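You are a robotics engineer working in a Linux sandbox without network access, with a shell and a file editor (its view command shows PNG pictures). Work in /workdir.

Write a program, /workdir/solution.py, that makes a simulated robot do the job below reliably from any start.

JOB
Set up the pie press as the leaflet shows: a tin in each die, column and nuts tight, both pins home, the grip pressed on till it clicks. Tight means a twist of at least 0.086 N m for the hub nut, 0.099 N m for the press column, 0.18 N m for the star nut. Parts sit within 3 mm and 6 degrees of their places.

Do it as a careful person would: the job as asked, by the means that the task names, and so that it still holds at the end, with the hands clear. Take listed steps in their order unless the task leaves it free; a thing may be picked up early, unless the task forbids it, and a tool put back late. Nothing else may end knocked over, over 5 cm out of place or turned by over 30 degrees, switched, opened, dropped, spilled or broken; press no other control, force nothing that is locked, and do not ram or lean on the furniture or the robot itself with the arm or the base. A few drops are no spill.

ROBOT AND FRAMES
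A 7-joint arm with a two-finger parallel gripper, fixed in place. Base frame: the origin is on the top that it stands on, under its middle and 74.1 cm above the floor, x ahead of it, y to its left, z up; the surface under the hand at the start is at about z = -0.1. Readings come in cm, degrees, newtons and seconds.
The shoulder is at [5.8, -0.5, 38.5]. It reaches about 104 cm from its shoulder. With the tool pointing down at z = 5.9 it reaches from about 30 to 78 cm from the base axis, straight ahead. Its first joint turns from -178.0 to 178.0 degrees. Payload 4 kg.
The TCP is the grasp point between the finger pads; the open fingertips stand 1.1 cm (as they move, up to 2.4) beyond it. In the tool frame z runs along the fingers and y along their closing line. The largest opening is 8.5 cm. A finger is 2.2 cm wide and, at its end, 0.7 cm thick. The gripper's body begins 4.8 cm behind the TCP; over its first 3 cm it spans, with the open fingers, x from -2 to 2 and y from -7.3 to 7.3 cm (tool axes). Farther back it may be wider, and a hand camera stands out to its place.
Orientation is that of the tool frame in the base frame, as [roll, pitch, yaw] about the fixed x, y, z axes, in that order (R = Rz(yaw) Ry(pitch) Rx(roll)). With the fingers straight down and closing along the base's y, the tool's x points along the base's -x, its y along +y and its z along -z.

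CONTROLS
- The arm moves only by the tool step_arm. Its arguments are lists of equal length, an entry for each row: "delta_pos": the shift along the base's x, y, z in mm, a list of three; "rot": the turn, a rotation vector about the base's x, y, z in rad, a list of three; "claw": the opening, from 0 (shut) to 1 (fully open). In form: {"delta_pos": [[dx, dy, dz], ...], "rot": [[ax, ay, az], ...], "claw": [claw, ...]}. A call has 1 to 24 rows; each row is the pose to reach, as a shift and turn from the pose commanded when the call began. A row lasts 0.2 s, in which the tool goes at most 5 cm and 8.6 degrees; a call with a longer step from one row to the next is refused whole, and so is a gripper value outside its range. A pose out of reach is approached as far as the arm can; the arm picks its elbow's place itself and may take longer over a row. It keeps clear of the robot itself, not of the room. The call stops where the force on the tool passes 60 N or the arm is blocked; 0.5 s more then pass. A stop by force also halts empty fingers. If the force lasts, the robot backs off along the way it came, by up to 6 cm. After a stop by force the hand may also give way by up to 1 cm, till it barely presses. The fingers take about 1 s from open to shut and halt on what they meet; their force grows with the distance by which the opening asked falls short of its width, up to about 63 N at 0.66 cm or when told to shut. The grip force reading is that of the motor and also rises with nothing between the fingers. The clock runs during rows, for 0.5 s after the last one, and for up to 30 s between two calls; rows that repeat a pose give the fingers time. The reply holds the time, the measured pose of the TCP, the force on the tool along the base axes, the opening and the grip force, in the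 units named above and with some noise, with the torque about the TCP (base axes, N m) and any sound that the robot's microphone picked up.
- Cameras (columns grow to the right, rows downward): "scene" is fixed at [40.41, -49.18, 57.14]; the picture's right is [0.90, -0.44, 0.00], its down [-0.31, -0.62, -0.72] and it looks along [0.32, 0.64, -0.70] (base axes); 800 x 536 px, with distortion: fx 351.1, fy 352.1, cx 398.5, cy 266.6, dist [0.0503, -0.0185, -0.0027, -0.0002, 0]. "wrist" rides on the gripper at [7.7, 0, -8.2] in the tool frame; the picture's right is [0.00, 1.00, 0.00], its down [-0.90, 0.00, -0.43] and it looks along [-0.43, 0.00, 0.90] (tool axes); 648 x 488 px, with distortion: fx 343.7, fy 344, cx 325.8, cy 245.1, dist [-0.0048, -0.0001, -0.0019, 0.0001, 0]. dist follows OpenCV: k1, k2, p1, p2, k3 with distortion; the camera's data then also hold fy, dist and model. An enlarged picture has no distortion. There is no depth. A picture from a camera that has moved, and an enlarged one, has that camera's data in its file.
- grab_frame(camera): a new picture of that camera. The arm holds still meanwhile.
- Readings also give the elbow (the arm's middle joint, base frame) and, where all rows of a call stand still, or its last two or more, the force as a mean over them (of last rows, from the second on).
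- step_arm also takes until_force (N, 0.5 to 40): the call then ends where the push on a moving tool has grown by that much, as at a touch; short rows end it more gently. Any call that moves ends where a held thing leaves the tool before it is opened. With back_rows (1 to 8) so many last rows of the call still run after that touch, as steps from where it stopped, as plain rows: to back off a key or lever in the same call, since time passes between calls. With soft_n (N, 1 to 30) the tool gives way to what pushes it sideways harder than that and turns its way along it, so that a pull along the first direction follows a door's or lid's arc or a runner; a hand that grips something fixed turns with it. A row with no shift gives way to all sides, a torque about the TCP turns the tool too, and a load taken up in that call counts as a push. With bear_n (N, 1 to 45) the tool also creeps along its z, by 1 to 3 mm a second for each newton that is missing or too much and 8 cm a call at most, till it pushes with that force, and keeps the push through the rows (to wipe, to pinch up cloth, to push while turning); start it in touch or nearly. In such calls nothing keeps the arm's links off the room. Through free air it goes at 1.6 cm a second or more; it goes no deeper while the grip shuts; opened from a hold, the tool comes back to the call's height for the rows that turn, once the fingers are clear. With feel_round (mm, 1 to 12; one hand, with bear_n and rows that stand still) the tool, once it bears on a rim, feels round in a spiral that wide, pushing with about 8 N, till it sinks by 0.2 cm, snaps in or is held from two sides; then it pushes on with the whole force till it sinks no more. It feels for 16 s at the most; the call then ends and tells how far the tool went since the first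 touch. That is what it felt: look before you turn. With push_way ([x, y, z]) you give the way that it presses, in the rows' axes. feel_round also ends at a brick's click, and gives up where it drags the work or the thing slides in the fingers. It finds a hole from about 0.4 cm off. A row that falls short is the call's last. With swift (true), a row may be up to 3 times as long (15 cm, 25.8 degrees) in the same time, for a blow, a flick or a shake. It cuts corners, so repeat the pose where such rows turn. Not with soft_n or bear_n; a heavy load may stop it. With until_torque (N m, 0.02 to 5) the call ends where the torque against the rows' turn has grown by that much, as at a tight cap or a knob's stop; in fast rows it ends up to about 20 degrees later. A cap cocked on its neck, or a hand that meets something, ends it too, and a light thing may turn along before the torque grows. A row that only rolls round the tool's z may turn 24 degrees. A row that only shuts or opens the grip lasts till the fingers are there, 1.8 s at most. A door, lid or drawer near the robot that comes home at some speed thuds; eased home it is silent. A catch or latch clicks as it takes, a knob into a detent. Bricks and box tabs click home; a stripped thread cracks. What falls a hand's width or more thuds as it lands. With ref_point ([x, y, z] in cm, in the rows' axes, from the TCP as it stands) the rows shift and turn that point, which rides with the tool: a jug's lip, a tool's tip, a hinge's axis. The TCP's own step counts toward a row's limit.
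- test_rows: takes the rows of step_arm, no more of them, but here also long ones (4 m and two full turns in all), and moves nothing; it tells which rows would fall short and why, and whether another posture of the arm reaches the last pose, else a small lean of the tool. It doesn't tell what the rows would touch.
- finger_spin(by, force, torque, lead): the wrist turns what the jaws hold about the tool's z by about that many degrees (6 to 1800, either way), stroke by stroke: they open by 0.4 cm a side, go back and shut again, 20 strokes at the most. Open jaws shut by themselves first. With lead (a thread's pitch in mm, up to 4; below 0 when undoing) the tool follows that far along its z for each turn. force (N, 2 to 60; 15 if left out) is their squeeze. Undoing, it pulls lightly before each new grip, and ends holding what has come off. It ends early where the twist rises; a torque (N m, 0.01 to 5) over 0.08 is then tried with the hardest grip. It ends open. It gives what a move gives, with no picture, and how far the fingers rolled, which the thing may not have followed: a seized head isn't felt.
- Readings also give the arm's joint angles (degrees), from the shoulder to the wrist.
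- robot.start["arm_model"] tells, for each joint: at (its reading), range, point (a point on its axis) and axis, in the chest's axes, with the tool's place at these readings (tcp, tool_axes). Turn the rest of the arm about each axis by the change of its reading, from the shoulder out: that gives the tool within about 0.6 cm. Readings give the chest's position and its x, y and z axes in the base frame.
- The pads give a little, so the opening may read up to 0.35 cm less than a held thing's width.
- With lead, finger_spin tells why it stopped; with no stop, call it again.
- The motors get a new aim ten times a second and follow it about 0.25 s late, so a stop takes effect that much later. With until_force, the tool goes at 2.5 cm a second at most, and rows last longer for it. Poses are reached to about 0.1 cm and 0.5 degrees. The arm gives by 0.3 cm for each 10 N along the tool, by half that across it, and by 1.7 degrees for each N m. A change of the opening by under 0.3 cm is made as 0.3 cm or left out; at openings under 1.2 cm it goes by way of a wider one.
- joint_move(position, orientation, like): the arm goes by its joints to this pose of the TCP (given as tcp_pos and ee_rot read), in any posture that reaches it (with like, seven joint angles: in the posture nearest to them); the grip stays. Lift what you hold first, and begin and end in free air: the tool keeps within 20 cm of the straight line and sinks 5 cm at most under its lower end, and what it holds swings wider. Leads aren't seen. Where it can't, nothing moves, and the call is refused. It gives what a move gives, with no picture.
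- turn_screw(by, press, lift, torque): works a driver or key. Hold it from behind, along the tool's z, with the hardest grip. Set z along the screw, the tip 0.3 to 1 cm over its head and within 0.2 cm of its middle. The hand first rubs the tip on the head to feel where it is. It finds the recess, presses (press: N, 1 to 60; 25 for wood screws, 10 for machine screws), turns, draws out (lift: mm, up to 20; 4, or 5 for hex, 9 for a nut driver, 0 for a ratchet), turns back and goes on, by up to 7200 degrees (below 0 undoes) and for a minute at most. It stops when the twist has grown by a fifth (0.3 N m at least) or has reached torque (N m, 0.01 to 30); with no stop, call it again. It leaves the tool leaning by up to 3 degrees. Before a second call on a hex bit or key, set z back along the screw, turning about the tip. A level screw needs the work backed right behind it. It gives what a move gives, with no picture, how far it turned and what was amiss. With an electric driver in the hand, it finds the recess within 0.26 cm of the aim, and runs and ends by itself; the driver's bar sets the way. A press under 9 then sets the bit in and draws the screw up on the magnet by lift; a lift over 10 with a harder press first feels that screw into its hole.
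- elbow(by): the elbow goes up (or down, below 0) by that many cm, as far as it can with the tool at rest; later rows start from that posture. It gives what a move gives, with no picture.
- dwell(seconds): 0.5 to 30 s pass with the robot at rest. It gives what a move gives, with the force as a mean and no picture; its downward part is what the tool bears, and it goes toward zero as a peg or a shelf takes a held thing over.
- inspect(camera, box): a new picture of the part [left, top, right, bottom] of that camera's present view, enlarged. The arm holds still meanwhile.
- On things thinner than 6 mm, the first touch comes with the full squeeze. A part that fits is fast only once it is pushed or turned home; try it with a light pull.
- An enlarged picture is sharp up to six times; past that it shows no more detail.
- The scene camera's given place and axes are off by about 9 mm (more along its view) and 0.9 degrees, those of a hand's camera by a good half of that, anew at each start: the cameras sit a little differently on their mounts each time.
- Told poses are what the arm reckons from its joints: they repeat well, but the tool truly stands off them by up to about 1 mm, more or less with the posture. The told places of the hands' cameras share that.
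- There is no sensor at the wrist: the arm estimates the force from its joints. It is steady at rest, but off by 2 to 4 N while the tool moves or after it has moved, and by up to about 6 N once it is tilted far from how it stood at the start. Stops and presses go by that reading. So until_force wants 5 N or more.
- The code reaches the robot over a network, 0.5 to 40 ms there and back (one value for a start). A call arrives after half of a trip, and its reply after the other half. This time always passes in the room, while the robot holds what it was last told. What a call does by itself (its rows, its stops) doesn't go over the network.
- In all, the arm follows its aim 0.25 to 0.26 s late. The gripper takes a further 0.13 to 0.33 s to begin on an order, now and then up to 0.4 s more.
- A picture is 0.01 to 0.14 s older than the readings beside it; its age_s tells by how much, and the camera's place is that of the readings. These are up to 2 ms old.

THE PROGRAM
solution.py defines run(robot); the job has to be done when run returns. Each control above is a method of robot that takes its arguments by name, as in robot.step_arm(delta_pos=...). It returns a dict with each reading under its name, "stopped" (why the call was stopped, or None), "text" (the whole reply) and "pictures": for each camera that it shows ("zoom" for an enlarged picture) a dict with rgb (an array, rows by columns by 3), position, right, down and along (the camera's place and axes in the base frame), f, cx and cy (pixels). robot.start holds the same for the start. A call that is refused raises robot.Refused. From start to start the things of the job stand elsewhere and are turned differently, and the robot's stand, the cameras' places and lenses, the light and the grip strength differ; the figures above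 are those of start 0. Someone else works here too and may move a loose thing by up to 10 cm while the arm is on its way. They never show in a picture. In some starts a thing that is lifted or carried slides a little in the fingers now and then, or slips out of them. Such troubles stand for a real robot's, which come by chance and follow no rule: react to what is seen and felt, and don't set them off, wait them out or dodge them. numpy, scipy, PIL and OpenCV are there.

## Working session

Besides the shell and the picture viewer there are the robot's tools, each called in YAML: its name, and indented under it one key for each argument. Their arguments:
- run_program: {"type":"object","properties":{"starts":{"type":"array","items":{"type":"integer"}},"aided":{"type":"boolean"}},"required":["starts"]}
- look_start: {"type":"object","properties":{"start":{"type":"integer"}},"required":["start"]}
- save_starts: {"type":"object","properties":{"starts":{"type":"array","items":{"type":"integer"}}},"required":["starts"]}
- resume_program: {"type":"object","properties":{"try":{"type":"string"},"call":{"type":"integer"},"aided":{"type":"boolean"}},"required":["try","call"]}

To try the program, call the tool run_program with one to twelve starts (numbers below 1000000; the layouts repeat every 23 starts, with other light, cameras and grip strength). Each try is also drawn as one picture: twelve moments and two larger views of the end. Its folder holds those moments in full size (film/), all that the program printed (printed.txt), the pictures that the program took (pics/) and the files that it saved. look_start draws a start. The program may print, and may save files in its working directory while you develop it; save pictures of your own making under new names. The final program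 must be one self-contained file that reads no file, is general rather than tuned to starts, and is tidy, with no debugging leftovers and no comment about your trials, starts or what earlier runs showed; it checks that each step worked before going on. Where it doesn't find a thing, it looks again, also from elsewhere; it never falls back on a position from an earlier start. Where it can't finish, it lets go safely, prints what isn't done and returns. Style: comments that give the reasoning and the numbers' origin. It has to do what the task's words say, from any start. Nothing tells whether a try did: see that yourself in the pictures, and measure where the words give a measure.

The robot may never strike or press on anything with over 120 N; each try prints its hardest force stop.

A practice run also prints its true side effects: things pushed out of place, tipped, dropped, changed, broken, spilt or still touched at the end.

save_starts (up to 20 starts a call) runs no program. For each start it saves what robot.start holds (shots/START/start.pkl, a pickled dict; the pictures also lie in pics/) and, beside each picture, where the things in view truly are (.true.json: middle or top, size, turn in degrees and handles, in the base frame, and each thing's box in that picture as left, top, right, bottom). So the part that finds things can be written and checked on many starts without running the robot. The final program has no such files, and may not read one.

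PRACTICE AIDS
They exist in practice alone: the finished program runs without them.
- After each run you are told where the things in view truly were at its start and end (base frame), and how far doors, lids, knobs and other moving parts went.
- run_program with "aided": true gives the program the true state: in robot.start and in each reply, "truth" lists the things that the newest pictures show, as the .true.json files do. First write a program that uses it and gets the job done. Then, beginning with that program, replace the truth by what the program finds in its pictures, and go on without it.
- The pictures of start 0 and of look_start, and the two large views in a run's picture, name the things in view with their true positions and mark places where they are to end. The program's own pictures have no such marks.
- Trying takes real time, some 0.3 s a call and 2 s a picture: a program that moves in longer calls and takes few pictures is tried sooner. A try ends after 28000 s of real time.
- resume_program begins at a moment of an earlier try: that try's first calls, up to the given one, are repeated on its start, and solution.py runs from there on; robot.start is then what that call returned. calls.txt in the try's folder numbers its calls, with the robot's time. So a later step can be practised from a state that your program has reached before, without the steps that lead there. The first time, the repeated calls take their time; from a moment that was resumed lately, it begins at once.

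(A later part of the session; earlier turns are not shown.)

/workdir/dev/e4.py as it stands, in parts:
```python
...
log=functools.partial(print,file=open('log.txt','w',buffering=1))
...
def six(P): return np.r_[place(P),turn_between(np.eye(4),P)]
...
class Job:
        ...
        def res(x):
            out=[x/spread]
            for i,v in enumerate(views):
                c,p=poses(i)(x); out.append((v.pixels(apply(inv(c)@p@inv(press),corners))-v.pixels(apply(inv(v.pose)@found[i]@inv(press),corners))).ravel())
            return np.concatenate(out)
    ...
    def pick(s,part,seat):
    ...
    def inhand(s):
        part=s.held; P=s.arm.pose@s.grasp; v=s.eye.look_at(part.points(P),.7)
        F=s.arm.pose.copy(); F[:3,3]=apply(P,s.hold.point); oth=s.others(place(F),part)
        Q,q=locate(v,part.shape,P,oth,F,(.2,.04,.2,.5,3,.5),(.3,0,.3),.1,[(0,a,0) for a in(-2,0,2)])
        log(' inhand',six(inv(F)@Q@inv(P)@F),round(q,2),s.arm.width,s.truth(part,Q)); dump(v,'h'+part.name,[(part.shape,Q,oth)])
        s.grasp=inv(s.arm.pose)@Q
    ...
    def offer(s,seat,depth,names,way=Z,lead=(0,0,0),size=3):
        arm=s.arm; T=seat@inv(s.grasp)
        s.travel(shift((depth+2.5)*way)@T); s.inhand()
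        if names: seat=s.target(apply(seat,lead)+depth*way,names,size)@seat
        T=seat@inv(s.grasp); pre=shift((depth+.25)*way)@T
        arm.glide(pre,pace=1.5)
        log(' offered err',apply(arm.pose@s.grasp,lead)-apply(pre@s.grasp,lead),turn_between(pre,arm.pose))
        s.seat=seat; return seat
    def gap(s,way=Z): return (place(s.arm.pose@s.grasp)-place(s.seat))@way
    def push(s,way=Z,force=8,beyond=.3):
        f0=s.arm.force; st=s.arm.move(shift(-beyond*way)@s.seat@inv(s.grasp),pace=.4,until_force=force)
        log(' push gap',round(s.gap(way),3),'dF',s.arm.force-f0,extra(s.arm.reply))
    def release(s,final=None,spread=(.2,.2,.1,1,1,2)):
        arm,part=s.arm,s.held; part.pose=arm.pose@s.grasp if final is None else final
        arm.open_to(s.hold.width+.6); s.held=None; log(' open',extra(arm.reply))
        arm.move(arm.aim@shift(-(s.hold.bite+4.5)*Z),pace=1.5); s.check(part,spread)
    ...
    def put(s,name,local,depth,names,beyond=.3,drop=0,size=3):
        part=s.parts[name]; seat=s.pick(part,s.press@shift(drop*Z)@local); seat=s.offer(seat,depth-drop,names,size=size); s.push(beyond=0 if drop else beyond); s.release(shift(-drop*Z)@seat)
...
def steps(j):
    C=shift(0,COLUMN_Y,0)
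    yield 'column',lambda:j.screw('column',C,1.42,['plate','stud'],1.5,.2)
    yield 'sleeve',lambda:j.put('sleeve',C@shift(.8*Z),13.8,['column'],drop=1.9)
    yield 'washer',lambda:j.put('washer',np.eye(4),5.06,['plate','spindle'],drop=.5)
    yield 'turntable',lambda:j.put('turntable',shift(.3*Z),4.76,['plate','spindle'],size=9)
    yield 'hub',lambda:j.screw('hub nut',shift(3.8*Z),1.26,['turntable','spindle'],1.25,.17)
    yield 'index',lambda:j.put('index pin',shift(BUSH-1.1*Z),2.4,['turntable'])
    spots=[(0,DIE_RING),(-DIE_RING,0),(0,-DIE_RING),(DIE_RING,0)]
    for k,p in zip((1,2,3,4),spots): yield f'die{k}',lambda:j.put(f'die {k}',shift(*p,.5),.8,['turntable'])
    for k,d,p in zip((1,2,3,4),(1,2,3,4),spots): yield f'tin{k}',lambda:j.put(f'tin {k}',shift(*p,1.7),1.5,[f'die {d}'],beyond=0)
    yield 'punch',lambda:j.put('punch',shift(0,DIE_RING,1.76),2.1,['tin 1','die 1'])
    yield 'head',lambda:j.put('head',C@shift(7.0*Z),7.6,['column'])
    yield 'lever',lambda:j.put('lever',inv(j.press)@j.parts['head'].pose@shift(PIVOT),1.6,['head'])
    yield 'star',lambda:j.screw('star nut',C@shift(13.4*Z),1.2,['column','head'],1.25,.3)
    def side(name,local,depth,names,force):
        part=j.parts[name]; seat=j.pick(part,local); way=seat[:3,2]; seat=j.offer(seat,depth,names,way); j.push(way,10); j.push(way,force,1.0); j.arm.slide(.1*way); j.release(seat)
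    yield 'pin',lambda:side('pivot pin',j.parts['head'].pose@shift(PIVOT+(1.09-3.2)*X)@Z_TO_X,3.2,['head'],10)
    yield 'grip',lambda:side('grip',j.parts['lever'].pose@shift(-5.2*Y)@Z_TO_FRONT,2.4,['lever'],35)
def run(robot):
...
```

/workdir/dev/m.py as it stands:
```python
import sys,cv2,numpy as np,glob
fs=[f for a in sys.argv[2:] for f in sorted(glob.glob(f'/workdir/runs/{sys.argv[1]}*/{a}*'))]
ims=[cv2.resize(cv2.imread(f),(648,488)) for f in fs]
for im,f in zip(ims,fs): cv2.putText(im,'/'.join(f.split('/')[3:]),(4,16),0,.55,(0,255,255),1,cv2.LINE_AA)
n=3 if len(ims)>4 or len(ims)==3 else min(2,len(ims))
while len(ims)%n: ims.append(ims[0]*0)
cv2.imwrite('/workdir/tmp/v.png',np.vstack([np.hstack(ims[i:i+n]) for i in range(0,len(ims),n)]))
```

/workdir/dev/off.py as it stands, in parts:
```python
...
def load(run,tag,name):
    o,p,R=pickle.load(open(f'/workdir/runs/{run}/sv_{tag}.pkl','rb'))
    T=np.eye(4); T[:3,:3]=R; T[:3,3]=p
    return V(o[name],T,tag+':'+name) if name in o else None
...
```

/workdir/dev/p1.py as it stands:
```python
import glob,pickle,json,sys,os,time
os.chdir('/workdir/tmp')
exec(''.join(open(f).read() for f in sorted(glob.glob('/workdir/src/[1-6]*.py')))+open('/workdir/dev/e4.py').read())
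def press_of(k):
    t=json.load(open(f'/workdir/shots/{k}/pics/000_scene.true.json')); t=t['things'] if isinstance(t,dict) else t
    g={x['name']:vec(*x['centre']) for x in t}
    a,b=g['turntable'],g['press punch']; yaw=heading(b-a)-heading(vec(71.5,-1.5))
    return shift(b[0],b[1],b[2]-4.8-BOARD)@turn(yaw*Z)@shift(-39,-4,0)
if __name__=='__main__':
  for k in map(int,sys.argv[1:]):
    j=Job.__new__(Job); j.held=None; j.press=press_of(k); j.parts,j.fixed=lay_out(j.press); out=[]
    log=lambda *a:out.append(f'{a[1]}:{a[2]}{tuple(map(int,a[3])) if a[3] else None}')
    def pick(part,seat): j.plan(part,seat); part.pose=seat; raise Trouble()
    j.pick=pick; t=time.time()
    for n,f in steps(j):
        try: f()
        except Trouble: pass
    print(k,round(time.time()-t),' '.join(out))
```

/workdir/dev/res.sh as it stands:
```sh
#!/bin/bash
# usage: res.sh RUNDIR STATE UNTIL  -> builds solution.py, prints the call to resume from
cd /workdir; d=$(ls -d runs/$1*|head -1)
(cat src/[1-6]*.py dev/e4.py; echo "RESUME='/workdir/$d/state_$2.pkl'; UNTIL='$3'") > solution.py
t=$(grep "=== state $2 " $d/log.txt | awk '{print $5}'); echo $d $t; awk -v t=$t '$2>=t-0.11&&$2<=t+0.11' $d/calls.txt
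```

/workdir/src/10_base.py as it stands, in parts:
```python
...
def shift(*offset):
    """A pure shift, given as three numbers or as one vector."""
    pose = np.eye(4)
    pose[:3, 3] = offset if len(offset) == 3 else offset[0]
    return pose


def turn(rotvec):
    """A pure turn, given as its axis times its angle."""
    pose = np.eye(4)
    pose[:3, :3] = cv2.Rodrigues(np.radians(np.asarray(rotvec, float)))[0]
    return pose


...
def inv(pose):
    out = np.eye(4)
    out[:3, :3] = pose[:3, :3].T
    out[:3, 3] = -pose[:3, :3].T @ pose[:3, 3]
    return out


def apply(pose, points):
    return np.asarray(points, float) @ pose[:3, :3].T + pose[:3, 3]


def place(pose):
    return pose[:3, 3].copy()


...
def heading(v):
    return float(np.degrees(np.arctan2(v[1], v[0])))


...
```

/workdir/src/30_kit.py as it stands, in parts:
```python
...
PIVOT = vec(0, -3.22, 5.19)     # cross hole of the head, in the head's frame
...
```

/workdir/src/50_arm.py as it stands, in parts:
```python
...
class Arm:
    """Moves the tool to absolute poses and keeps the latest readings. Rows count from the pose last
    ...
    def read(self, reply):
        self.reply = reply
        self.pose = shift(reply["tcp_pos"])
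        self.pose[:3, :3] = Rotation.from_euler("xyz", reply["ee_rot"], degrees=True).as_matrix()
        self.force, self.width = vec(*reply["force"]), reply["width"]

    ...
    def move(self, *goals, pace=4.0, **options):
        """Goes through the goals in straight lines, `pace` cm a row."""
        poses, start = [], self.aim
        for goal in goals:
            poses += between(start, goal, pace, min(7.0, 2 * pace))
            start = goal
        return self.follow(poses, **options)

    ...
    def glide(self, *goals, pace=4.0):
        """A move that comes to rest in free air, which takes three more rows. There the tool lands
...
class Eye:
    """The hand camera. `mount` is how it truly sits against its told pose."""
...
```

```bash
cd /workdir && dev/res.sh 017 die4 lever; (sleep 100; top -b -n 1 | head -12 > tmp/top.txt) >/dev/null 2>&1 &
cd /workdir; python3 dev/m.py 017 o003 o005 o008 o011 o026 o028; cat > tmp/q.py <<'EOF'
import sys; sys.argv=sys.argv[:1]
exec(open('/workdir/dev/p1.py').read())
for f in sorted(glob.glob('/workdir/shots/*/start.pkl')):
    class R: start=pickle.load(open(f,'rb'))
    a=Arm(R); e=Eye(R,a); print(f.split('/')[3],place(e.on_tool),e.on_tool[:3,2],round(e.lens['f']),e.lens['rgb'].shape,end=' | ')
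EOF
python3 tmp/q.py
```

```text
runs/017_start0 600.8
203 600.8 s step_arm
0 [ 7.84 -0.09 -8.06] [-0.43  0.    0.9 ] 344 (488, 648, 3) | 1 [ 7.86 -0.08 -8.1 ] [-0.43 -0.    0.9 ] 344 (488, 648, 3) | 10 [ 7.84 -0.1  -8.08] [-0.43  0.    0.9 ] 344 (488, 648, 3) | 11 [ 7.85 -0.14 -8.09] [-0.43  0.    0.9 ] 344 (488, 648, 3) | 12 [ 7.86 -0.12 -8.07] [-0.43 -0.    0.9 ] 344 (488, 648, 3) | 13 [ 7.86 -0.1  -8.05] [-0.43 -0.    0.9 ] 344 (488, 648, 3) | 14 [ 7.87 -0.11 -8.08] [-0.43  0.    0.9 ] 344 (488, 648, 3) | 15 [ 7.85 -0.13 -8.07] [-0.43  0.    0.9 ] 344 (488, 648, 3) | 16 [ 7.85 -0.1  -8.07] [-0.43 -0.    0.9 ] 344 (488, 648, 3) | 17 [ 7.85 -0.12 -8.05] [-0.43  0.    0.9 ] 344 (488, 648, 3) | 18 [ 7.83 -0.09 -8.05] [-0.43  0.    0.9 ] 344 (488, 648, 3) | 19 [ 7.84 -0.14 -8.08] [-0.43 -0.    0.9 ] 344 (488, 648, 3) | 2 [ 7.84 -0.12 -8.08] [-0.43 -0.    0.9 ] 344 (488, 648, 3) | 20 [ 7.85 -0.11 -8.09] [-0.43 -0.    0.9 ] 344 (488, 648, 3) | 21 [ 7.84 -0.1  -8.05] [-0.43  0.    0.9 ] 344 (488, 648, 3) | 22 [ 7.71 -0.11 -7.85] [-0.43  0.    0.9 ] 344 (488, 648, 3) | 26 [ 7.86 -0.12 -8.09] [-0.43  0.    0.9 ] 344 (488, 648, 3) | 4 [ 7.84 -0.11 -8.06] [-0.43  0.    0.9 ] 344 (488, 648, 3) | 5 [ 7.85 -0.09 -8.09] [-0.43  0.    0.9 ] 344 (488, 648, 3) | 6 [ 7.85 -0.1  -8.05] [-0.43  0.    0.9 ] 344 (488, 648, 3) | 7 [ 7.84 -0.12 -8.1 ] [-0.43  0.    0.9 ] 344 (488, 648, 3) | 8 [ 7.9  -0.12 -8.09] [-0.43  0.    0.9 ] 344 (488, 648, 3) | 9 [ 7.84 -0.09 -8.06] [-0.43 -0.    0.9 ] 344 (488, 648, 3) | 
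```

View /workdir/tmp/v.png

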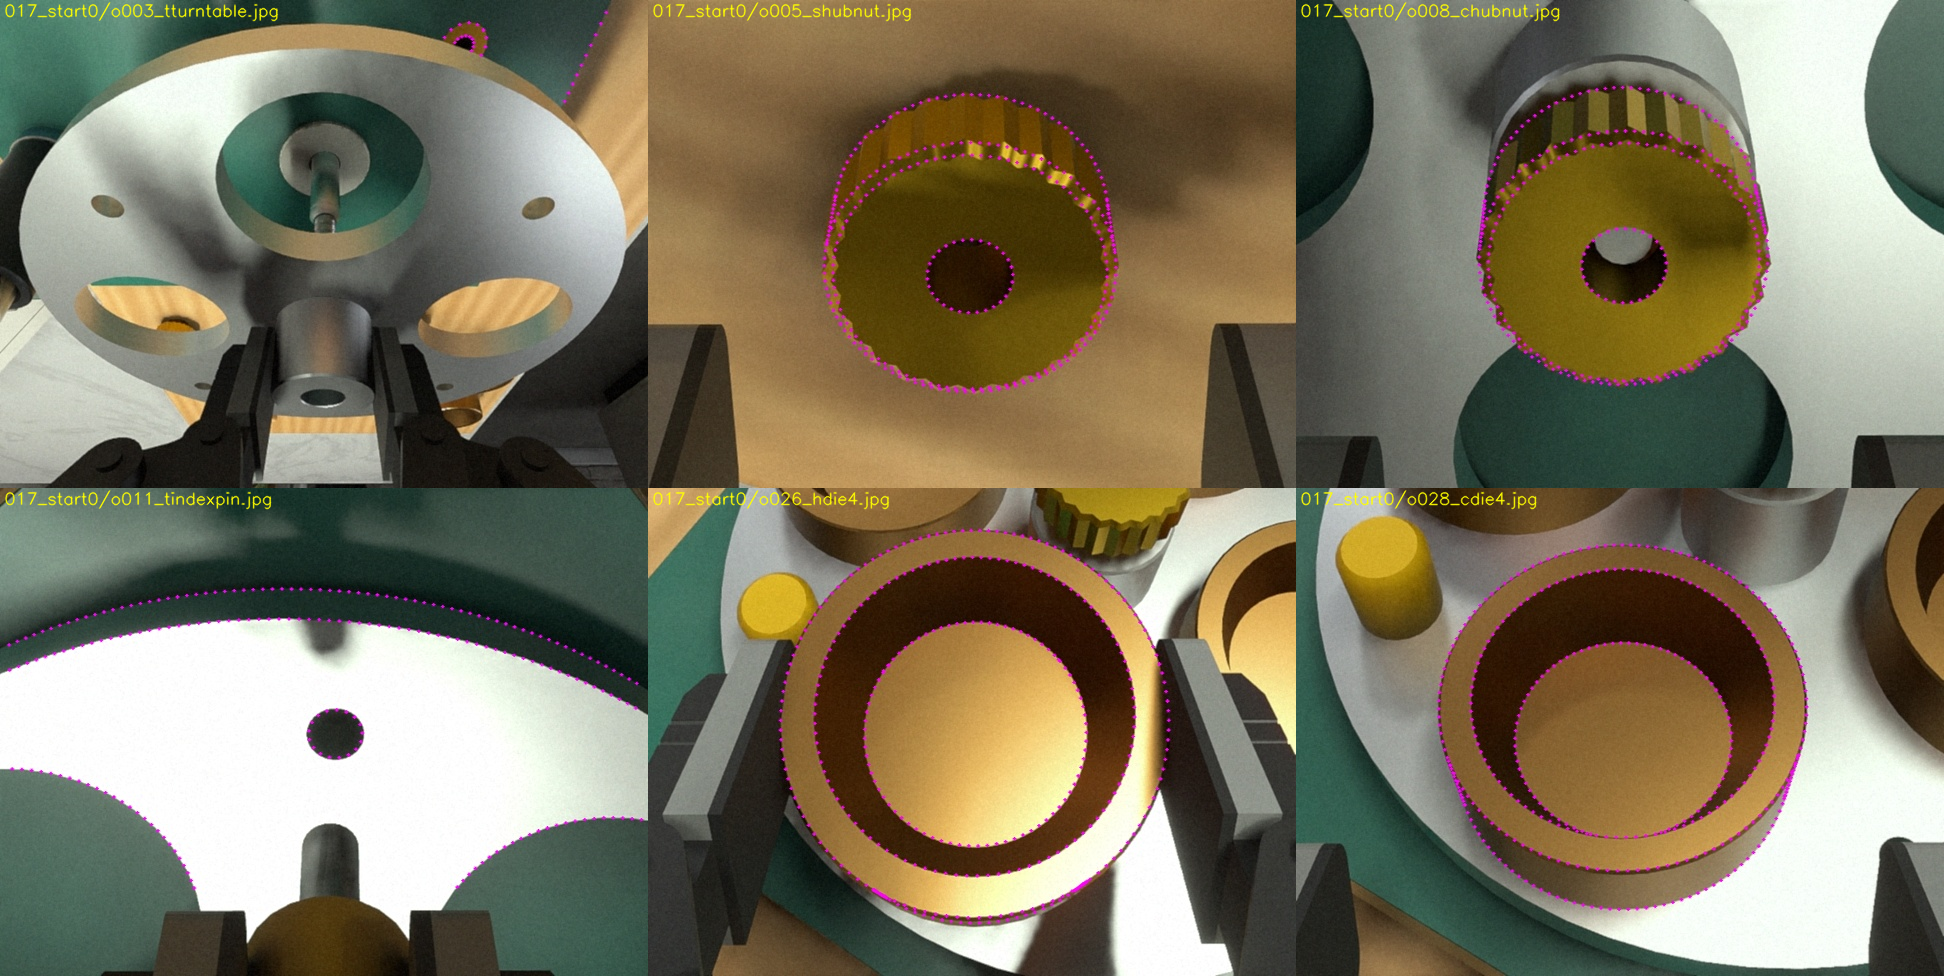

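resume_program:
  try: "017_start0"
  call: 203
  aided: true

```text
start 0: the program ran to its end; ended at 763 s after 113 calls; force stops 0; side effects: none; picture: runs/018_start0/film.png
truly, at the start (base frame, cm): thrust washer middle [70.9, -26.1, 2.3], turned 130.0 degrees; turntable middle [79.7, -38.9, 3.9], turned 130.0 degrees; index pin middle [63.8, 7.9, 3.7], turned 130.0 degrees; pie die middle [97.7, -32.2, 2.7], turned 130.0 degrees; pie tin middle [47.7, 27.7, 2.5], turned 130.0 degrees; pie die middle [91.9, -25.4, 2.7], turned 130.0 degrees; pie tin middle [53.5, 20.8, 2.5], turned 130.0 degrees; pie die middle [86.1, -18.5, 2.7], turned 130.0 degrees; pie tin middle [59.4, 13.9, 2.5], turned 130.0 degrees; pie die middle [76.7, -19.8, 2.7], turned 130.0 degrees; pie tin middle [41.2, 22.2, 2.5], turned 130.0 degrees; column sleeve middle [39.0, 0.0, 4.5], turned 130.0 degrees; press punch middle [34.8, 16.7, 6.2], turned 130.0 degrees; press head middle [36.9, 8.0, 4.6], turned 130.0 degrees; press lever middle [52.2, 0.6, 2.9], turned 130.0 degrees; pivot pin middle [48.3, 15.4, 3.0], turned 20.0 degrees
truly, at the end (base frame, cm): turntable middle [63.0, -10.5, 5.2], turned 131.0 degrees; index pin middle [63.6, -3.5, 4.2], turned 133.0 degrees; pie die middle [59.5, -6.4, 4.9], turned 129.0 degrees; pie tin middle [66.9, -6.9, 5.9], turned 92.0 degrees; pie die middle [67.1, -6.9, 5.0], turned 57.0 degrees; pie tin middle [66.5, -14.5, 5.9], turned 117.0 degrees; pie die middle [66.5, -14.5, 4.9], turned 105.0 degrees; pie tin middle [58.9, -14.1, 5.8], turned 107.0 degrees; pie die middle [58.9, -14.0, 4.9], turned 72.0 degrees; pie tin middle [59.4, -6.3, 5.9], turned 128.0 degrees; column sleeve middle [54.0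, -18.1, 7.1], turned 109.0 degrees; press punch middle [58.9, -14.1, 9.7], turned 90.0 degrees; press head middle [56.3, -16.2, 13.3], turned 129.0 degrees; press lever middle [58.8, -9.5, 7.2], turned -80.0 degrees; pivot pin middle [48.2, 15.4, 3.0], turned 41.0 degrees; hub nut middle [63.0, -10.5, 8.0], turned 150.0 degrees
```

```bash
cd /workdir; cat tmp/top.txt; cat runs/018*/log.txt; python3 - <<'EOF'
import pickle,glob,numpy as np
np.set_printoptions(precision=2,suppress=True,linewidth=200)
print([ (np.linalg.inv(d['hand'][1])@d['told'])[:3,3] for d in (pickle.load(open(f,'rb'))[0] for f in sorted(glob.glob('/workdir/runs/017*/v*.pkl'))[::5])])
EOF
```

```text
top - 07:39:31 up 49 min,  0 users,  load average: 0.01, 0.03, 0.05
Tasks: 84 total, 1 running, 83 sleep, 0 d-sleep, 0 stopped, 0 zombie
%Cpu(s):  0.0 us,  0.0 sy,  0.0 ni,100.0 id,  0.0 wa,  0.0 hi,  0.0 si,  0.0 st 
MiB Mem :   3984.7 total,   3451.6 free,    399.6 used,    352.7 buff/cache     
MiB Swap:      0.0 total,      0.0 free,      0.0 used.   3585.1 avail Mem 

  PID USER      PR  NI    VIRT    RES    SHR S  %CPU  %MEM     TIME+ COMMAND
    1 root      10 -10   64824  12888   9992 S   0.0   0.3   0:07.63 process_a+
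    2 root      20   0       0      0      0 S   0.0   0.0   0:00.00 kthreadd
    3 root      20   0       0      0      0 S   0.0   0.0   0:00.00 pool_work+
    4 root       0 -20       0      0      0 I   0.0   0.0   0:00.00 kworker/R+
    5 root       0 -20       0      0      0 I   0.0   0.0   0:00.00 kworker/R+
plan tin 1 1.62 [0, 150, 130]
 sight tin 1 [-0.13 -0.15  0.    0.    0.    3.91] 0.76 truth d=[-0.03 -0.07  0.04] tilt 0 yaw 130.0
 grip 5.1 {'t': 613.4, 'force': [-0.9, 0.2, 3.0], 'width': 4.99, 'grasp_force': 16.7} err [ 0.05 -0.03 -0.07 -0.1   0.2  -0.1 ] [-2.2, 62.7, -30.5, 83.3, 39.5, 44.9, 61.3]
 lift None [-1.5 -0.7 -0.4] 4.99
 inhand [ 0.04 -0.03 -0.05  0.22 -0.43  0.  ] 0.78 4.99 truth d=[-0.03 -0.07 -0.04] tilt 0 yaw 107.0
 target [ 0.05 -0.11  0.04] [0.74]
 offered err [-0.04  0.04  0.01] [0.18 0.09 0.1 ]
 push gap -0.028 dF [-0.1 -0.4  0.1] {'t': 623.2, 'force': [-0.7, -1.1, 2.3], 'width': 4.99, 'grasp_force': 16.5}
 open {'t': 624.1, 'force': [-1.5, -1.1, 2.0], 'width': 5.74, 'grasp_force': 0.1}
 check tin 1 [ -0.02   5.39   1.6    0.38   0.24 -20.  ] 0.89 truth d=[-0.11 -0.04  0.1 ] tilt 0 yaw 107.0
 real 22
=== state tin1 t 626.3
plan tin 2 1.11 [0, 160, 150]
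 sight tin 2 [-0.14 -0.19  0.    0.    0.    2.87] 0.73 truth d=[ 0.05 -0.03  0.04] tilt 0 yaw 130.0
 grip 5.1 {'t': 635.9, 'force': [-0.2, -1.5, 2.5], 'width': 5.08, 'grasp_force': 18.5} err [ 0.02 -0.03 -0.02 -0.   -0.1  -0.14] [5.8, 60.4, -30.5, 90.6, 42.3, 41.1, 57.1]
 lift None [-1.2 -1.3 -0.1] 5.08
 inhand [ 0.06 -0.05 -0.02 -0.01 -0.48 -0.  ] 0.76 5.08 truth d=[-0.06 -0.04 -0.01] tilt 0 yaw 117.0
 target [0.03 0.12 0.05] [0.74]
 offered err [-0.04  0.01 -0.01] [0.12 0.01 0.27]
 push gap -0.004 dF [ 0.7  0.2 -0.5] {'t': 645.4, 'force': [-0.4, -0.5, 2.1], 'width': 5.08, 'grasp_force': 18.1}
 open {'t': 646.5, 'force': [-0.4, -0.5, 2.2], 'width': 5.77, 'grasp_force': 0.0}
 check tin 2 [ -5.34  -0.15   1.62   0.36   0.29 -10.01] 0.84 truth d=[-0.04 -0.02  0.07] tilt 0 yaw 118.0
 real 21
=== state tin2 t 648.7
plan tin 3 0.93 [0, 170, 130]
 sight tin 3 [-0.14 -0.25  0.    0.    0.   -2.32] 0.77 truth d=[ 0.07 -0.04  0.04] tilt 0 yaw 130.0
 grip 5.1 {'t': 658.2, 'force': [-0.7, -1.2, 3.3], 'width': 5.05, 'grasp_force': 19.6} err [-0.02  0.04 -0.01  0.   -0.2   0.27] [15.9, 58.8, -29.2, 94.5, 42.5, 38.4, 50.2]
 lift None [-0.4 -1.1 -1. ] 5.05
 inhand [ 0.01  0.03 -0.03  0.02 -0.53 -0.  ] 0.8 5.05 truth d=[-0.01 -0.08 -0.02] tilt 0 yaw 93.0
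 target [-0.09  0.06  0.09] [0.71]
 offered err [ 0.01 -0.04  0.02] [-0.31  0.18  0.18]
 push gap -0.004 dF [ 0.9 -1.  -0.7] {'t': 667.9, 'force': [0.9, -1.6, 2.0], 'width': 5.05, 'grasp_force': 20.6}
 open {'t': 669.1, 'force': [1.0, -1.6, 2.1], 'width': 5.74, 'grasp_force': 0.0}
 check tin 3 [  0.18  -5.32   1.56   0.51   0.2  -39.93] 0.88 truth d=[-0.03 -0.09  0.13] tilt 0 yaw 92.0
 real 20
=== state tin3 t 671.3
plan tin 4 1.44 [0, 140, 140]
 sight tin 4 [-0.08 -0.27  0.    0.    0.    0.84] 0.74 truth d=[ 0.05 -0.01  0.04] tilt 0 yaw 130.0
 grip 5.1 {'t': 680.4, 'force': [-0.1, -1.3, 1.2], 'width': 4.87, 'grasp_force': 17.5} err [-0.01  0.01 -0.01 -0.    0.1   0.03] [19.8, 51.1, -17.5, 112.3, 37.9, 22.2, 24.6]
 lift None [-0.9 -2.1  0.3] 4.87
 inhand [ 0.03  0.01 -0.04  0.05 -0.7   0.  ] 0.81 4.87 truth d=[ 0.01 -0.03 -0.04] tilt 0 yaw 129.0
 target [-0.05  0.05  0.02] [0.72]
 offered err [-0.01  0.07 -0.01] [ 0.2  -0.05 -0.07]
 push gap -0.021 dF [1.3 1.2 0.1] {'t': 689.7, 'force': [-0.7, 0.7, 1.9], 'width': 4.87, 'grasp_force': 17.7}
 open {'t': 690.8, 'force': [-0.7, 0.6, 1.5], 'width': 5.77, 'grasp_force': 0.1}
 check tin 4 [5.47 0.04 1.63 0.46 0.32 0.01] 0.87 truth d=[-0.08 -0.07  0.06] tilt 0 yaw 129.0
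 real 21
=== state tin4 t 693.1
plan punch 0.13 [0, 170, 130]
 sight punch [-0.01 -0.25  0.    0.    0.   -0.13] 0.85 truth d=[-0.05 -0.08  0.02] tilt 0 yaw 130.0
 grip 1.2 {'t': 703.5, 'force': [-0.5, -1.0, 2.6], 'width': 1.15, 'grasp_force': 62.8} err [-0.05  0.02 -0.01  0.2   0.    0.06] [12.6, 40.7, -23.7, 127.7, 47.8, 20.7, 43.4]
 lift None [-0.6 -0.3 -1.8] 1.15
 inhand [-0.02  0.   -0.09  0.07 -0.04  0.  ] 0.8 1.15 truth d=[-0.01 -0.04 -0.07] tilt 0 yaw 90.0
 target [ 0.02 -0.05  0.05] [0.75, 0.74]
 offered err [ 0.05  0.04 -0.03] [ 0.16 -0.05 -0.23]
 push gap -0.013 dF [-1.3 -0.5  6.2] {'t': 713.6, 'force': [-1.5, -1.2, 6.8], 'width': 1.15, 'grasp_force': 62.6}
 open {'t': 715.5, 'force': [0.2, -1.4, 2.2], 'width': 1.77, 'grasp_force': 0.0}
 check punch [ -0.12   5.41   1.75  -0.41  -0.24 -40.01] 0.85 truth d=[-0.   -0.11  0.02] tilt 1 yaw 90.0
 real 29
=== state punch t 718.0
plan head 1.41 [0, 90, 90]
 sight head [-0.02 -0.21  0.    0.    0.   -0.02] 0.72 truth d=[-0.01 -0.07  0.04] tilt 0 yaw 130.0
 grip 2.18 {'t': 728.0, 'force': [0.7, -0.7, 2.4], 'width': 2.2, 'grasp_force': 62.2} err [-0.01 -0.03 -0.02 -0.1  -0.1   0.28] [12.3, 43.5, -2.9, 131.0, 21.4, 5.9, 4.6]
 lift None [-1.3 -0.6 -3.4] 2.2
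 inhand [-0.   -0.06 -0.09  0.19  0.41  0.07] 0.67 2.2 truth d=[-0.06 -0.07 -0.02] tilt 0 yaw 130.0
 target [0. 0. 0.] [0.0]
 offered err [ 0.    0.05 -0.01] [ 0.06 -0.09 -0.08]
 push gap 0.064 dF [0.1 0.9 1.2] {'stopped': 'stopped in row 21: the force on the tool changed', 't': 740.7, 'force': [-0.6, -0.6, 1.0], 'width': 2.2, 'grasp_force': 62.2}
 open {'t': 741.8, 'force': [-0.6, -0.9, 2.9], 'width': 2.73, 'grasp_force': 0.1}
 check head [-0.03 11.78  7.    0.56  0.08 -0.08] 0.75 truth d=[-0.   -0.07  0.02] tilt 1 yaw 130.0
 real 45
=== state head t 744.1
plan lever 1.86 [0, 90, 90]
 sight lever [-0.08 -0.14  0.    0.    0.    0.24] 0.67 truth d=[-0.03 -0.02  0.04] tilt 90 yaw 130.0
 grip 0.96 {'t': 752.0, 'force': [-0.1, -0.7, 1.8], 'width': 0.99, 'grasp_force': 38.8} err [-0.    0.02  0.04 -0.1  -0.1   0.04] [-6.0, 52.5, -9.5, 103.9, 18.2, 25.1, 24.3]
 lift None [-0.3 -1.2 -1.1] 0.99
 inhand [ 0.05 -0.   -0.06 -0.3   0.46 -0.28] 0.77 0.99 truth d=[-0.07  0.02 -0.01] tilt 91 yaw 130.0
 target [-0.04 -0.    0.02] [0.43]
 offered err [-0.04  0.02 -0.02] [ 0.23  0.03 -0.21]
 push gap 1.647 dF [-1.2  0.8  1. ] {'stopped': 'stopped in row 4: the force on the tool changed ', 't': 760.0, 'force': [-1.8, -0.7, 2.5], 'width': 0.99, 'grasp_force': 39.7}
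 open {'t': 760.9, 'force': [-0.4, -1.7, 2.5], 'width': 1.52, 'grasp_force': 0.1}
 check lever [-0.19  8.43 12.53  1.97  1.16  0.48] 0.35 truth d=[ 3.6  -2.56 -8.33] tilt 58 yaw -80.0
 real 30
=== state lever t 763.1
[array([ 7.85, -0.13, -8.1 ]), array([ 7.84, -0.13, -8.09]), array([ 7.85, -0.11, -8.1 ]), array([ 7.83, -0.05, -8.07]), array([ 7.84, -0.08, -8.06]), array([ 7.85, -0.1 , -8.03])]
```

```bash
cd /workdir && python3 dev/m.py 018 o002 o022 o024 o025 o026 o027
```

```text
(no output)
```

View /workdir/tmp/v.png

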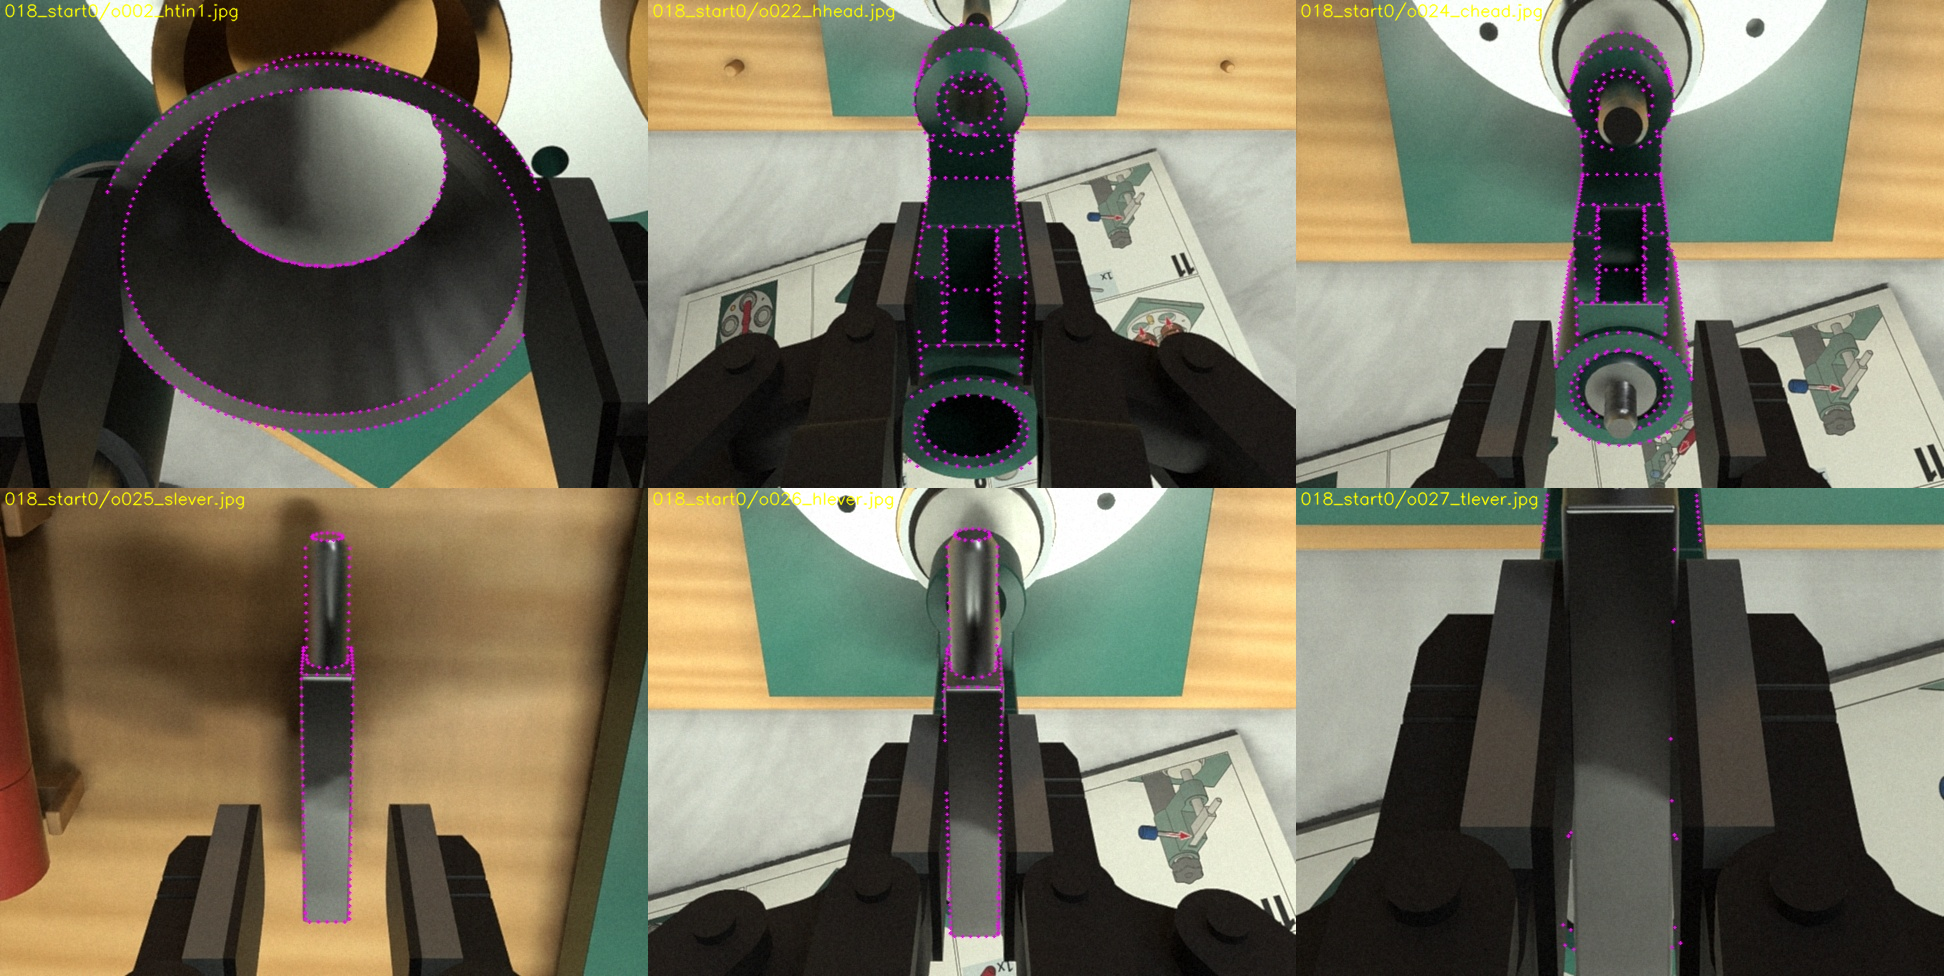

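```bash
cd /workdir
python3 - <<'EOF'
s=open('dev/e4.py').read()
s=s.replace("    yield 'lever',lambda:j.put('lever',inv(j.press)@j.parts['head'].pose@shift(PIVOT),1.6,['head'])\n","""    def lever():
        part=j.parts['lever']; part.squeeze=2; H=j.parts['head'].pose; seat0=shift(apply(H,PIVOT))@turn(heading(H[:3,0])*Z); j.pick(part,seat0); j.offer(seat0@shift(-.3*Y),1.65,[])
        for dx in(0,.05,-.05,.1,-.1,.15,-.15):
            j.seat=seat0@shift(dx,-.3,0); j.arm.glide(shift(1.95*Z)@j.seat@inv(j.grasp)); j.push(force=6); log(dx,six(inv(seat0)@j.arm.pose@j.grasp))
            if j.gap()<.3: break
        j.seat=seat0@shift(dx,0,0); j.arm.move(shift(.15*Z)@j.seat@inv(j.grasp),until_force=8); j.push(force=6,beyond=.1); j.inhand(); j.release(j.seat)
    yield 'lever',lever
""")
s=s.replace("['head'],10)","[],10)").replace("['lever'],35)","[],35)")
open('dev/e4.py','w').write(s)
EOF
dev/res.sh 018 head end
```

```text
runs/018_start0 744.1
300 744.1 s step_arm
```

resume_program:
  try: "018_start0"
  call: 300
  aided: true

```text
start 0: the program ran to its end; ended at 1032 s after 73 calls; force stops 0; side effects: none; picture: runs/019_start0/film.png
truly, at the start (base frame, cm): thrust washer middle [70.9, -26.1, 2.3], turned 130.0 degrees; turntable middle [79.7, -38.9, 3.9], turned 130.0 degrees; index pin middle [63.8, 7.9, 3.7], turned 130.0 degrees; pie die middle [97.7, -32.2, 2.7], turned 130.0 degrees; pie tin middle [47.7, 27.7, 2.5], turned 130.0 degrees; pie die middle [91.9, -25.4, 2.7], turned 130.0 degrees; pie tin middle [53.5, 20.8, 2.5], turned 130.0 degrees; pie die middle [86.1, -18.5, 2.7], turned 130.0 degrees; pie tin middle [59.4, 13.9, 2.5], turned 130.0 degrees; pie die middle [76.7, -19.8, 2.7], turned 130.0 degrees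; pie tin middle [41.2, 22.2, 2.5], turned 130.0 degrees; column sleeve middle [39.0, 0.0, 4.5], turned 130.0 degrees; press punch middle [34.8, 16.7, 6.2], turned 130.0 degrees; press head middle [36.9, 8.0, 4.6], turned 130.0 degrees; press lever middle [52.2, 0.6, 2.9], turned 130.0 degrees; pivot pin middle [48.3, 15.4, 3.0], turned 20.0 degrees
truly, at the end (base frame, cm): turntable middle [63.0, -10.5, 5.2], turned 130.0 degrees; index pin middle [63.6, -3.6, 4.2], turned 133.0 degrees; pie die middle [59.5, -6.5, 4.9], turned 129.0 degrees; pie tin middle [66.9, -7.0, 5.9], turned 92.0 degrees; pie die middle [67.1, -7.0, 5.0], turned 57.0 degrees; pie tin middle [66.5, -14.5, 5.9], turned 117.0 degrees; pie die middle [66.4, -14.6, 4.9], turned 104.0 degrees; pie tin middle [58.9, -14.1, 5.8], turned 106.0 degrees; pie die middle [58.9, -14.0, 4.8], turned 71.0 degrees; pie tin middle [59.4, -6.4, 5.9], turned 128.0 degrees; column sleeve middle [53.9, -18.1, 7.1], turned 110.0 degrees; press punch middle [58.9, -14.1, 9.7], turned 89.0 degrees; press head middle [56.3, -16.2, 13.3], turned 130.0 degrees; press lever middle [59.1, -13.8, 15.2], turned 130.0 degrees; pivot pin middle [56.2, -15.7, 15.4], turned -140.0 degrees; hub nut middle [63.0, -10.5, 8.0], turned 151.0 degrees
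```

```bash
cd /workdir; cat runs/019*/log.txt; ls runs/019*/*.jpg
```

```text
plan lever 1.73 [0, 90, 90]
 sight lever [-0.07 -0.12  0.    0.    0.    0.35] 0.76 truth d=[-0.05 -0.04  0.04] tilt 90 yaw 130.0
 grip 0.96 {'t': 752.0, 'force': [0.3, -1.3, 2.5], 'width': 0.99, 'grasp_force': 62.8} err [-0.02 -0.02 -0.03 -0.1  -0.    0.14] [-6.0, 52.4, -9.5, 104.1, 18.3, 24.9, 24.2]
 lift None [-0.9 -0.6 -0.5] 0.99
 inhand [ 0.05 -0.02 -0.15  0.34 -0.49 -0.64] 0.65 0.99 truth d=[-0.04 -0.01 -0.09] tilt 90 yaw 130.0
 offered err [-0.05  0.    0.03] [-0.17  0.11  0.06]
 push gap 0.159 dF [-0.9  0.3  2.2] {'stopped': 'stopped in row 6: the force on the tool changed ', 't': 761.8, 'force': [-1.6, -0.6, 2.6], 'width': 0.99, 'grasp_force': 63.1}
0 [-0.02 -0.34  0.16  0.3   0.05  0.06]
 push gap 0.203 dF [-0.4  0.2  2.4] {'t': 763.2, 'force': [0.3, 0.1, 3.8], 'width': 0.99, 'grasp_force': 62.8}
 inhand [ 0.01  0.    0.25 -0.23  4.4   0.45] 0.69 0.99 truth d=[-0.05  0.01  0.12] tilt 89 yaw 130.0
 open {'t': 765.0, 'force': [-0.6, -0.2, 0.5], 'width': 1.61, 'grasp_force': 0.1}
 check lever [-0.01  8.48 12.12 -0.28  1.55 -0.48] 0.82 truth d=[-0.07  0.03 -0.06] tilt 91 yaw 130.0
 real 40
=== state lever t 767.1
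plan star nut 2.02 [0, 180, 120]
 sight star nut [ 0.03 -0.25  0.    0.    0.    0.02] 0.76 
 grip 3.2 {'t': 777.7, 'force': [-1.8, -1.5, 1.6], 'width': 3.35, 'grasp_force': 61.1} err [ 0.01  0.    0.03  0.   -0.1   0.02] [38.3, 49.9, 15.0, 142.2, 46.2, -15.8, 56.9]
 lift None [-0.8 -1.  -0.9] 3.35
 inhand [-0.03  0.01 -0.02  0.03 -0.13  0.01] 0.74 3.35 truth d=[-0.05 -0.07 -0.  ] tilt 0 yaw 70.0
 target [-0.01  0.08  0.07] [0.59, 0.69]
 offered err [-0.05  0.03  0.06] [-0.15 -0.02 -0.08]
 push gap 0.764 dF [0.5 1.2 1.4] {'stopped': 'stopped in row 4: the force on the tool changed ', 't': 786.9, 'force': [-0.8, -0.1, 3.1], 'width': 3.35, 'grasp_force': 61.5}
 spin gap 0.494 {'t': 855.5, 'force': [-0.1, -1.3, 1.6], 'width': 4.93, 'grasp_force': 0.0, 'fingers rolled': 1010.0, 'strokes': 6} [9.1, 49.6, 54.2, 90.6, -44.2, 64.0, -163.2]
 spin gap 0.324 {'t': 919.6, 'force': [-1.1, -0.9, 1.3], 'width': 4.99, 'grasp_force': 0.1, 'fingers rolled': 720.0, 'strokes': 5} [9.2, 49.8, 54.2, 90.5, -44.0, 63.6, -163.5]
 spin gap 0.235 {'stopped': 'the twist at the wrist rose to the torque asked ', 't': 976.1, 'force': [-1.1, -0.7, 1.8], 'width': 4.99, 'grasp_force': 0.0, 'fingers rolled': 425.0, 'strokes': 5} [-14.0, 40.3, 12.4, 90.0, -11.8, 51.0, -24.6]
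 open {'t': 977.3, 'force': [-1.0, -0.7, 1.8], 'width': 3.81, 'grasp_force': 0.0}
 check star nut [  0.04  11.79  13.4    0.1    0.39 -59.85] 0.71 truth d=[-0.03 -0.13  0.08] tilt 0 yaw 70.0
 real 485
=== state star t 979.5
plan pivot pin 4.28 [-90, 180, 200]
 sight pivot pin [ 0.   -0.2  -0.06 -2.21  0.    0.  ] 0.93 
 grip 1.6 {'t': 992.9, 'force': [-0.7, -0.3, 2.5], 'width': 1.52, 'grasp_force': 44.5} err [0.02 0.04 0.01 0.1  0.   0.2 ] [7.1, 54.4, -23.6, 107.1, 44.0, 28.1, 70.7]
 lift None [-0.5 -0.5  1.3] 1.52
 inhand [ 0.02  0.04 -0.04 -0.   -0.05  0.32] 0.77 1.52 truth d=[-0.01 -0.04 -0.01] tilt 91 yaw -134.0
 offered err [-0.    0.04 -0.01] [-0.05 -0.26  0.19]
 push gap -0.016 dF [-3.9  3.9  1.2] {'t': 1002.2, 'force': [-8.0, 4.3, 1.8], 'width': 1.52, 'grasp_force': 46.0}
 push gap -0.032 dF [ 1.8 -2.  -1.2] {'stopped': 'stopped in row 2: the force on the tool changed ', 't': 1003.4, 'force': [-6.2, 2.3, 0.6], 'width': 1.52, 'grasp_force': 45.2}
 open {'t': 1005.2, 'force': [-3.8, 1.2, 0.4], 'width': 2.2, 'grasp_force': 0.0}
 check pivot pin [-2.1   8.5  12.32 17.5  90.81 14.93] 0.93 truth d=[-0.12 -0.03 -0.05] tilt 93 yaw -132.0
 real 37
=== state pin t 1007.4
plan grip 0.63 [-90, 90, 90]
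 sight grip [-0.06  0.    0.21  0.    0.11  0.  ] 0.82 
 grip 2.3 {'t': 1018.3, 'force': [-0.9, -1.0, 3.6], 'width': 2.33, 'grasp_force': 45.7} err [-0.07  0.04  0.05  0.1   0.1   0.1 ] [4.4, 51.3, -6.4, 109.5, 14.3, 19.9, 18.6]
 lift None [-1.6 -0.1 -0.1] 2.33
 inhand [-0.04  0.02 -0.06 -0.    0.17  0.04] 0.72 2.33 
 offered err [ 0.02 -0.01 -0.  ] [-0.26  0.07  0.24]
 push gap -0.117 dF [ 3.2  0.8 -0.6] {'t': 1026.8, 'force': [2.0, 1.2, 1.4], 'width': 2.33, 'grasp_force': 46.0, 'heard': 'snap'}
 push gap -0.141 dF [ 7.9  4.6 -2.1] {'t': 1027.7, 'force': [9.9, 5.8, -0.7], 'width': 2.33, 'grasp_force': 46.3}
 open {'t': 1030.0, 'force': [-0.5, -0.9, 1.1], 'width': 2.91, 'grasp_force': 0.0}
 check grip [-0.04  3.23 11.93 92.65  0.97 -1.45] 0.79 
 real 39
=== state grip t 1032.2
runs/019_start0/o001_slever.jpg
runs/019_start0/o002_hlever.jpg
runs/019_start0/o003_hlever.jpg
runs/019_start0/o004_clever.jpg
runs/019_start0/o005_sstarnut.jpg
runs/019_start0/o006_hstarnut.jpg
runs/019_start0/o007_tstarnut.jpg
runs/019_start0/o008_cstarnut.jpg
runs/019_start0/o009_spivotpin.jpg
runs/019_start0/o010_hpivotpin.jpg
runs/019_start0/o011_cpivotpin.jpg
runs/019_start0/o012_sgrip.jpg
runs/019_start0/o013_hgrip.jpg
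runs/019_start0/o014_cgrip.jpg
```

```bash
cd /workdir && python3 dev/m.py 019 o003 o004 o008 o011 o012 o014; cp dev/e4.py tmp/e4_nominal.py
```

```text
(no output)
```

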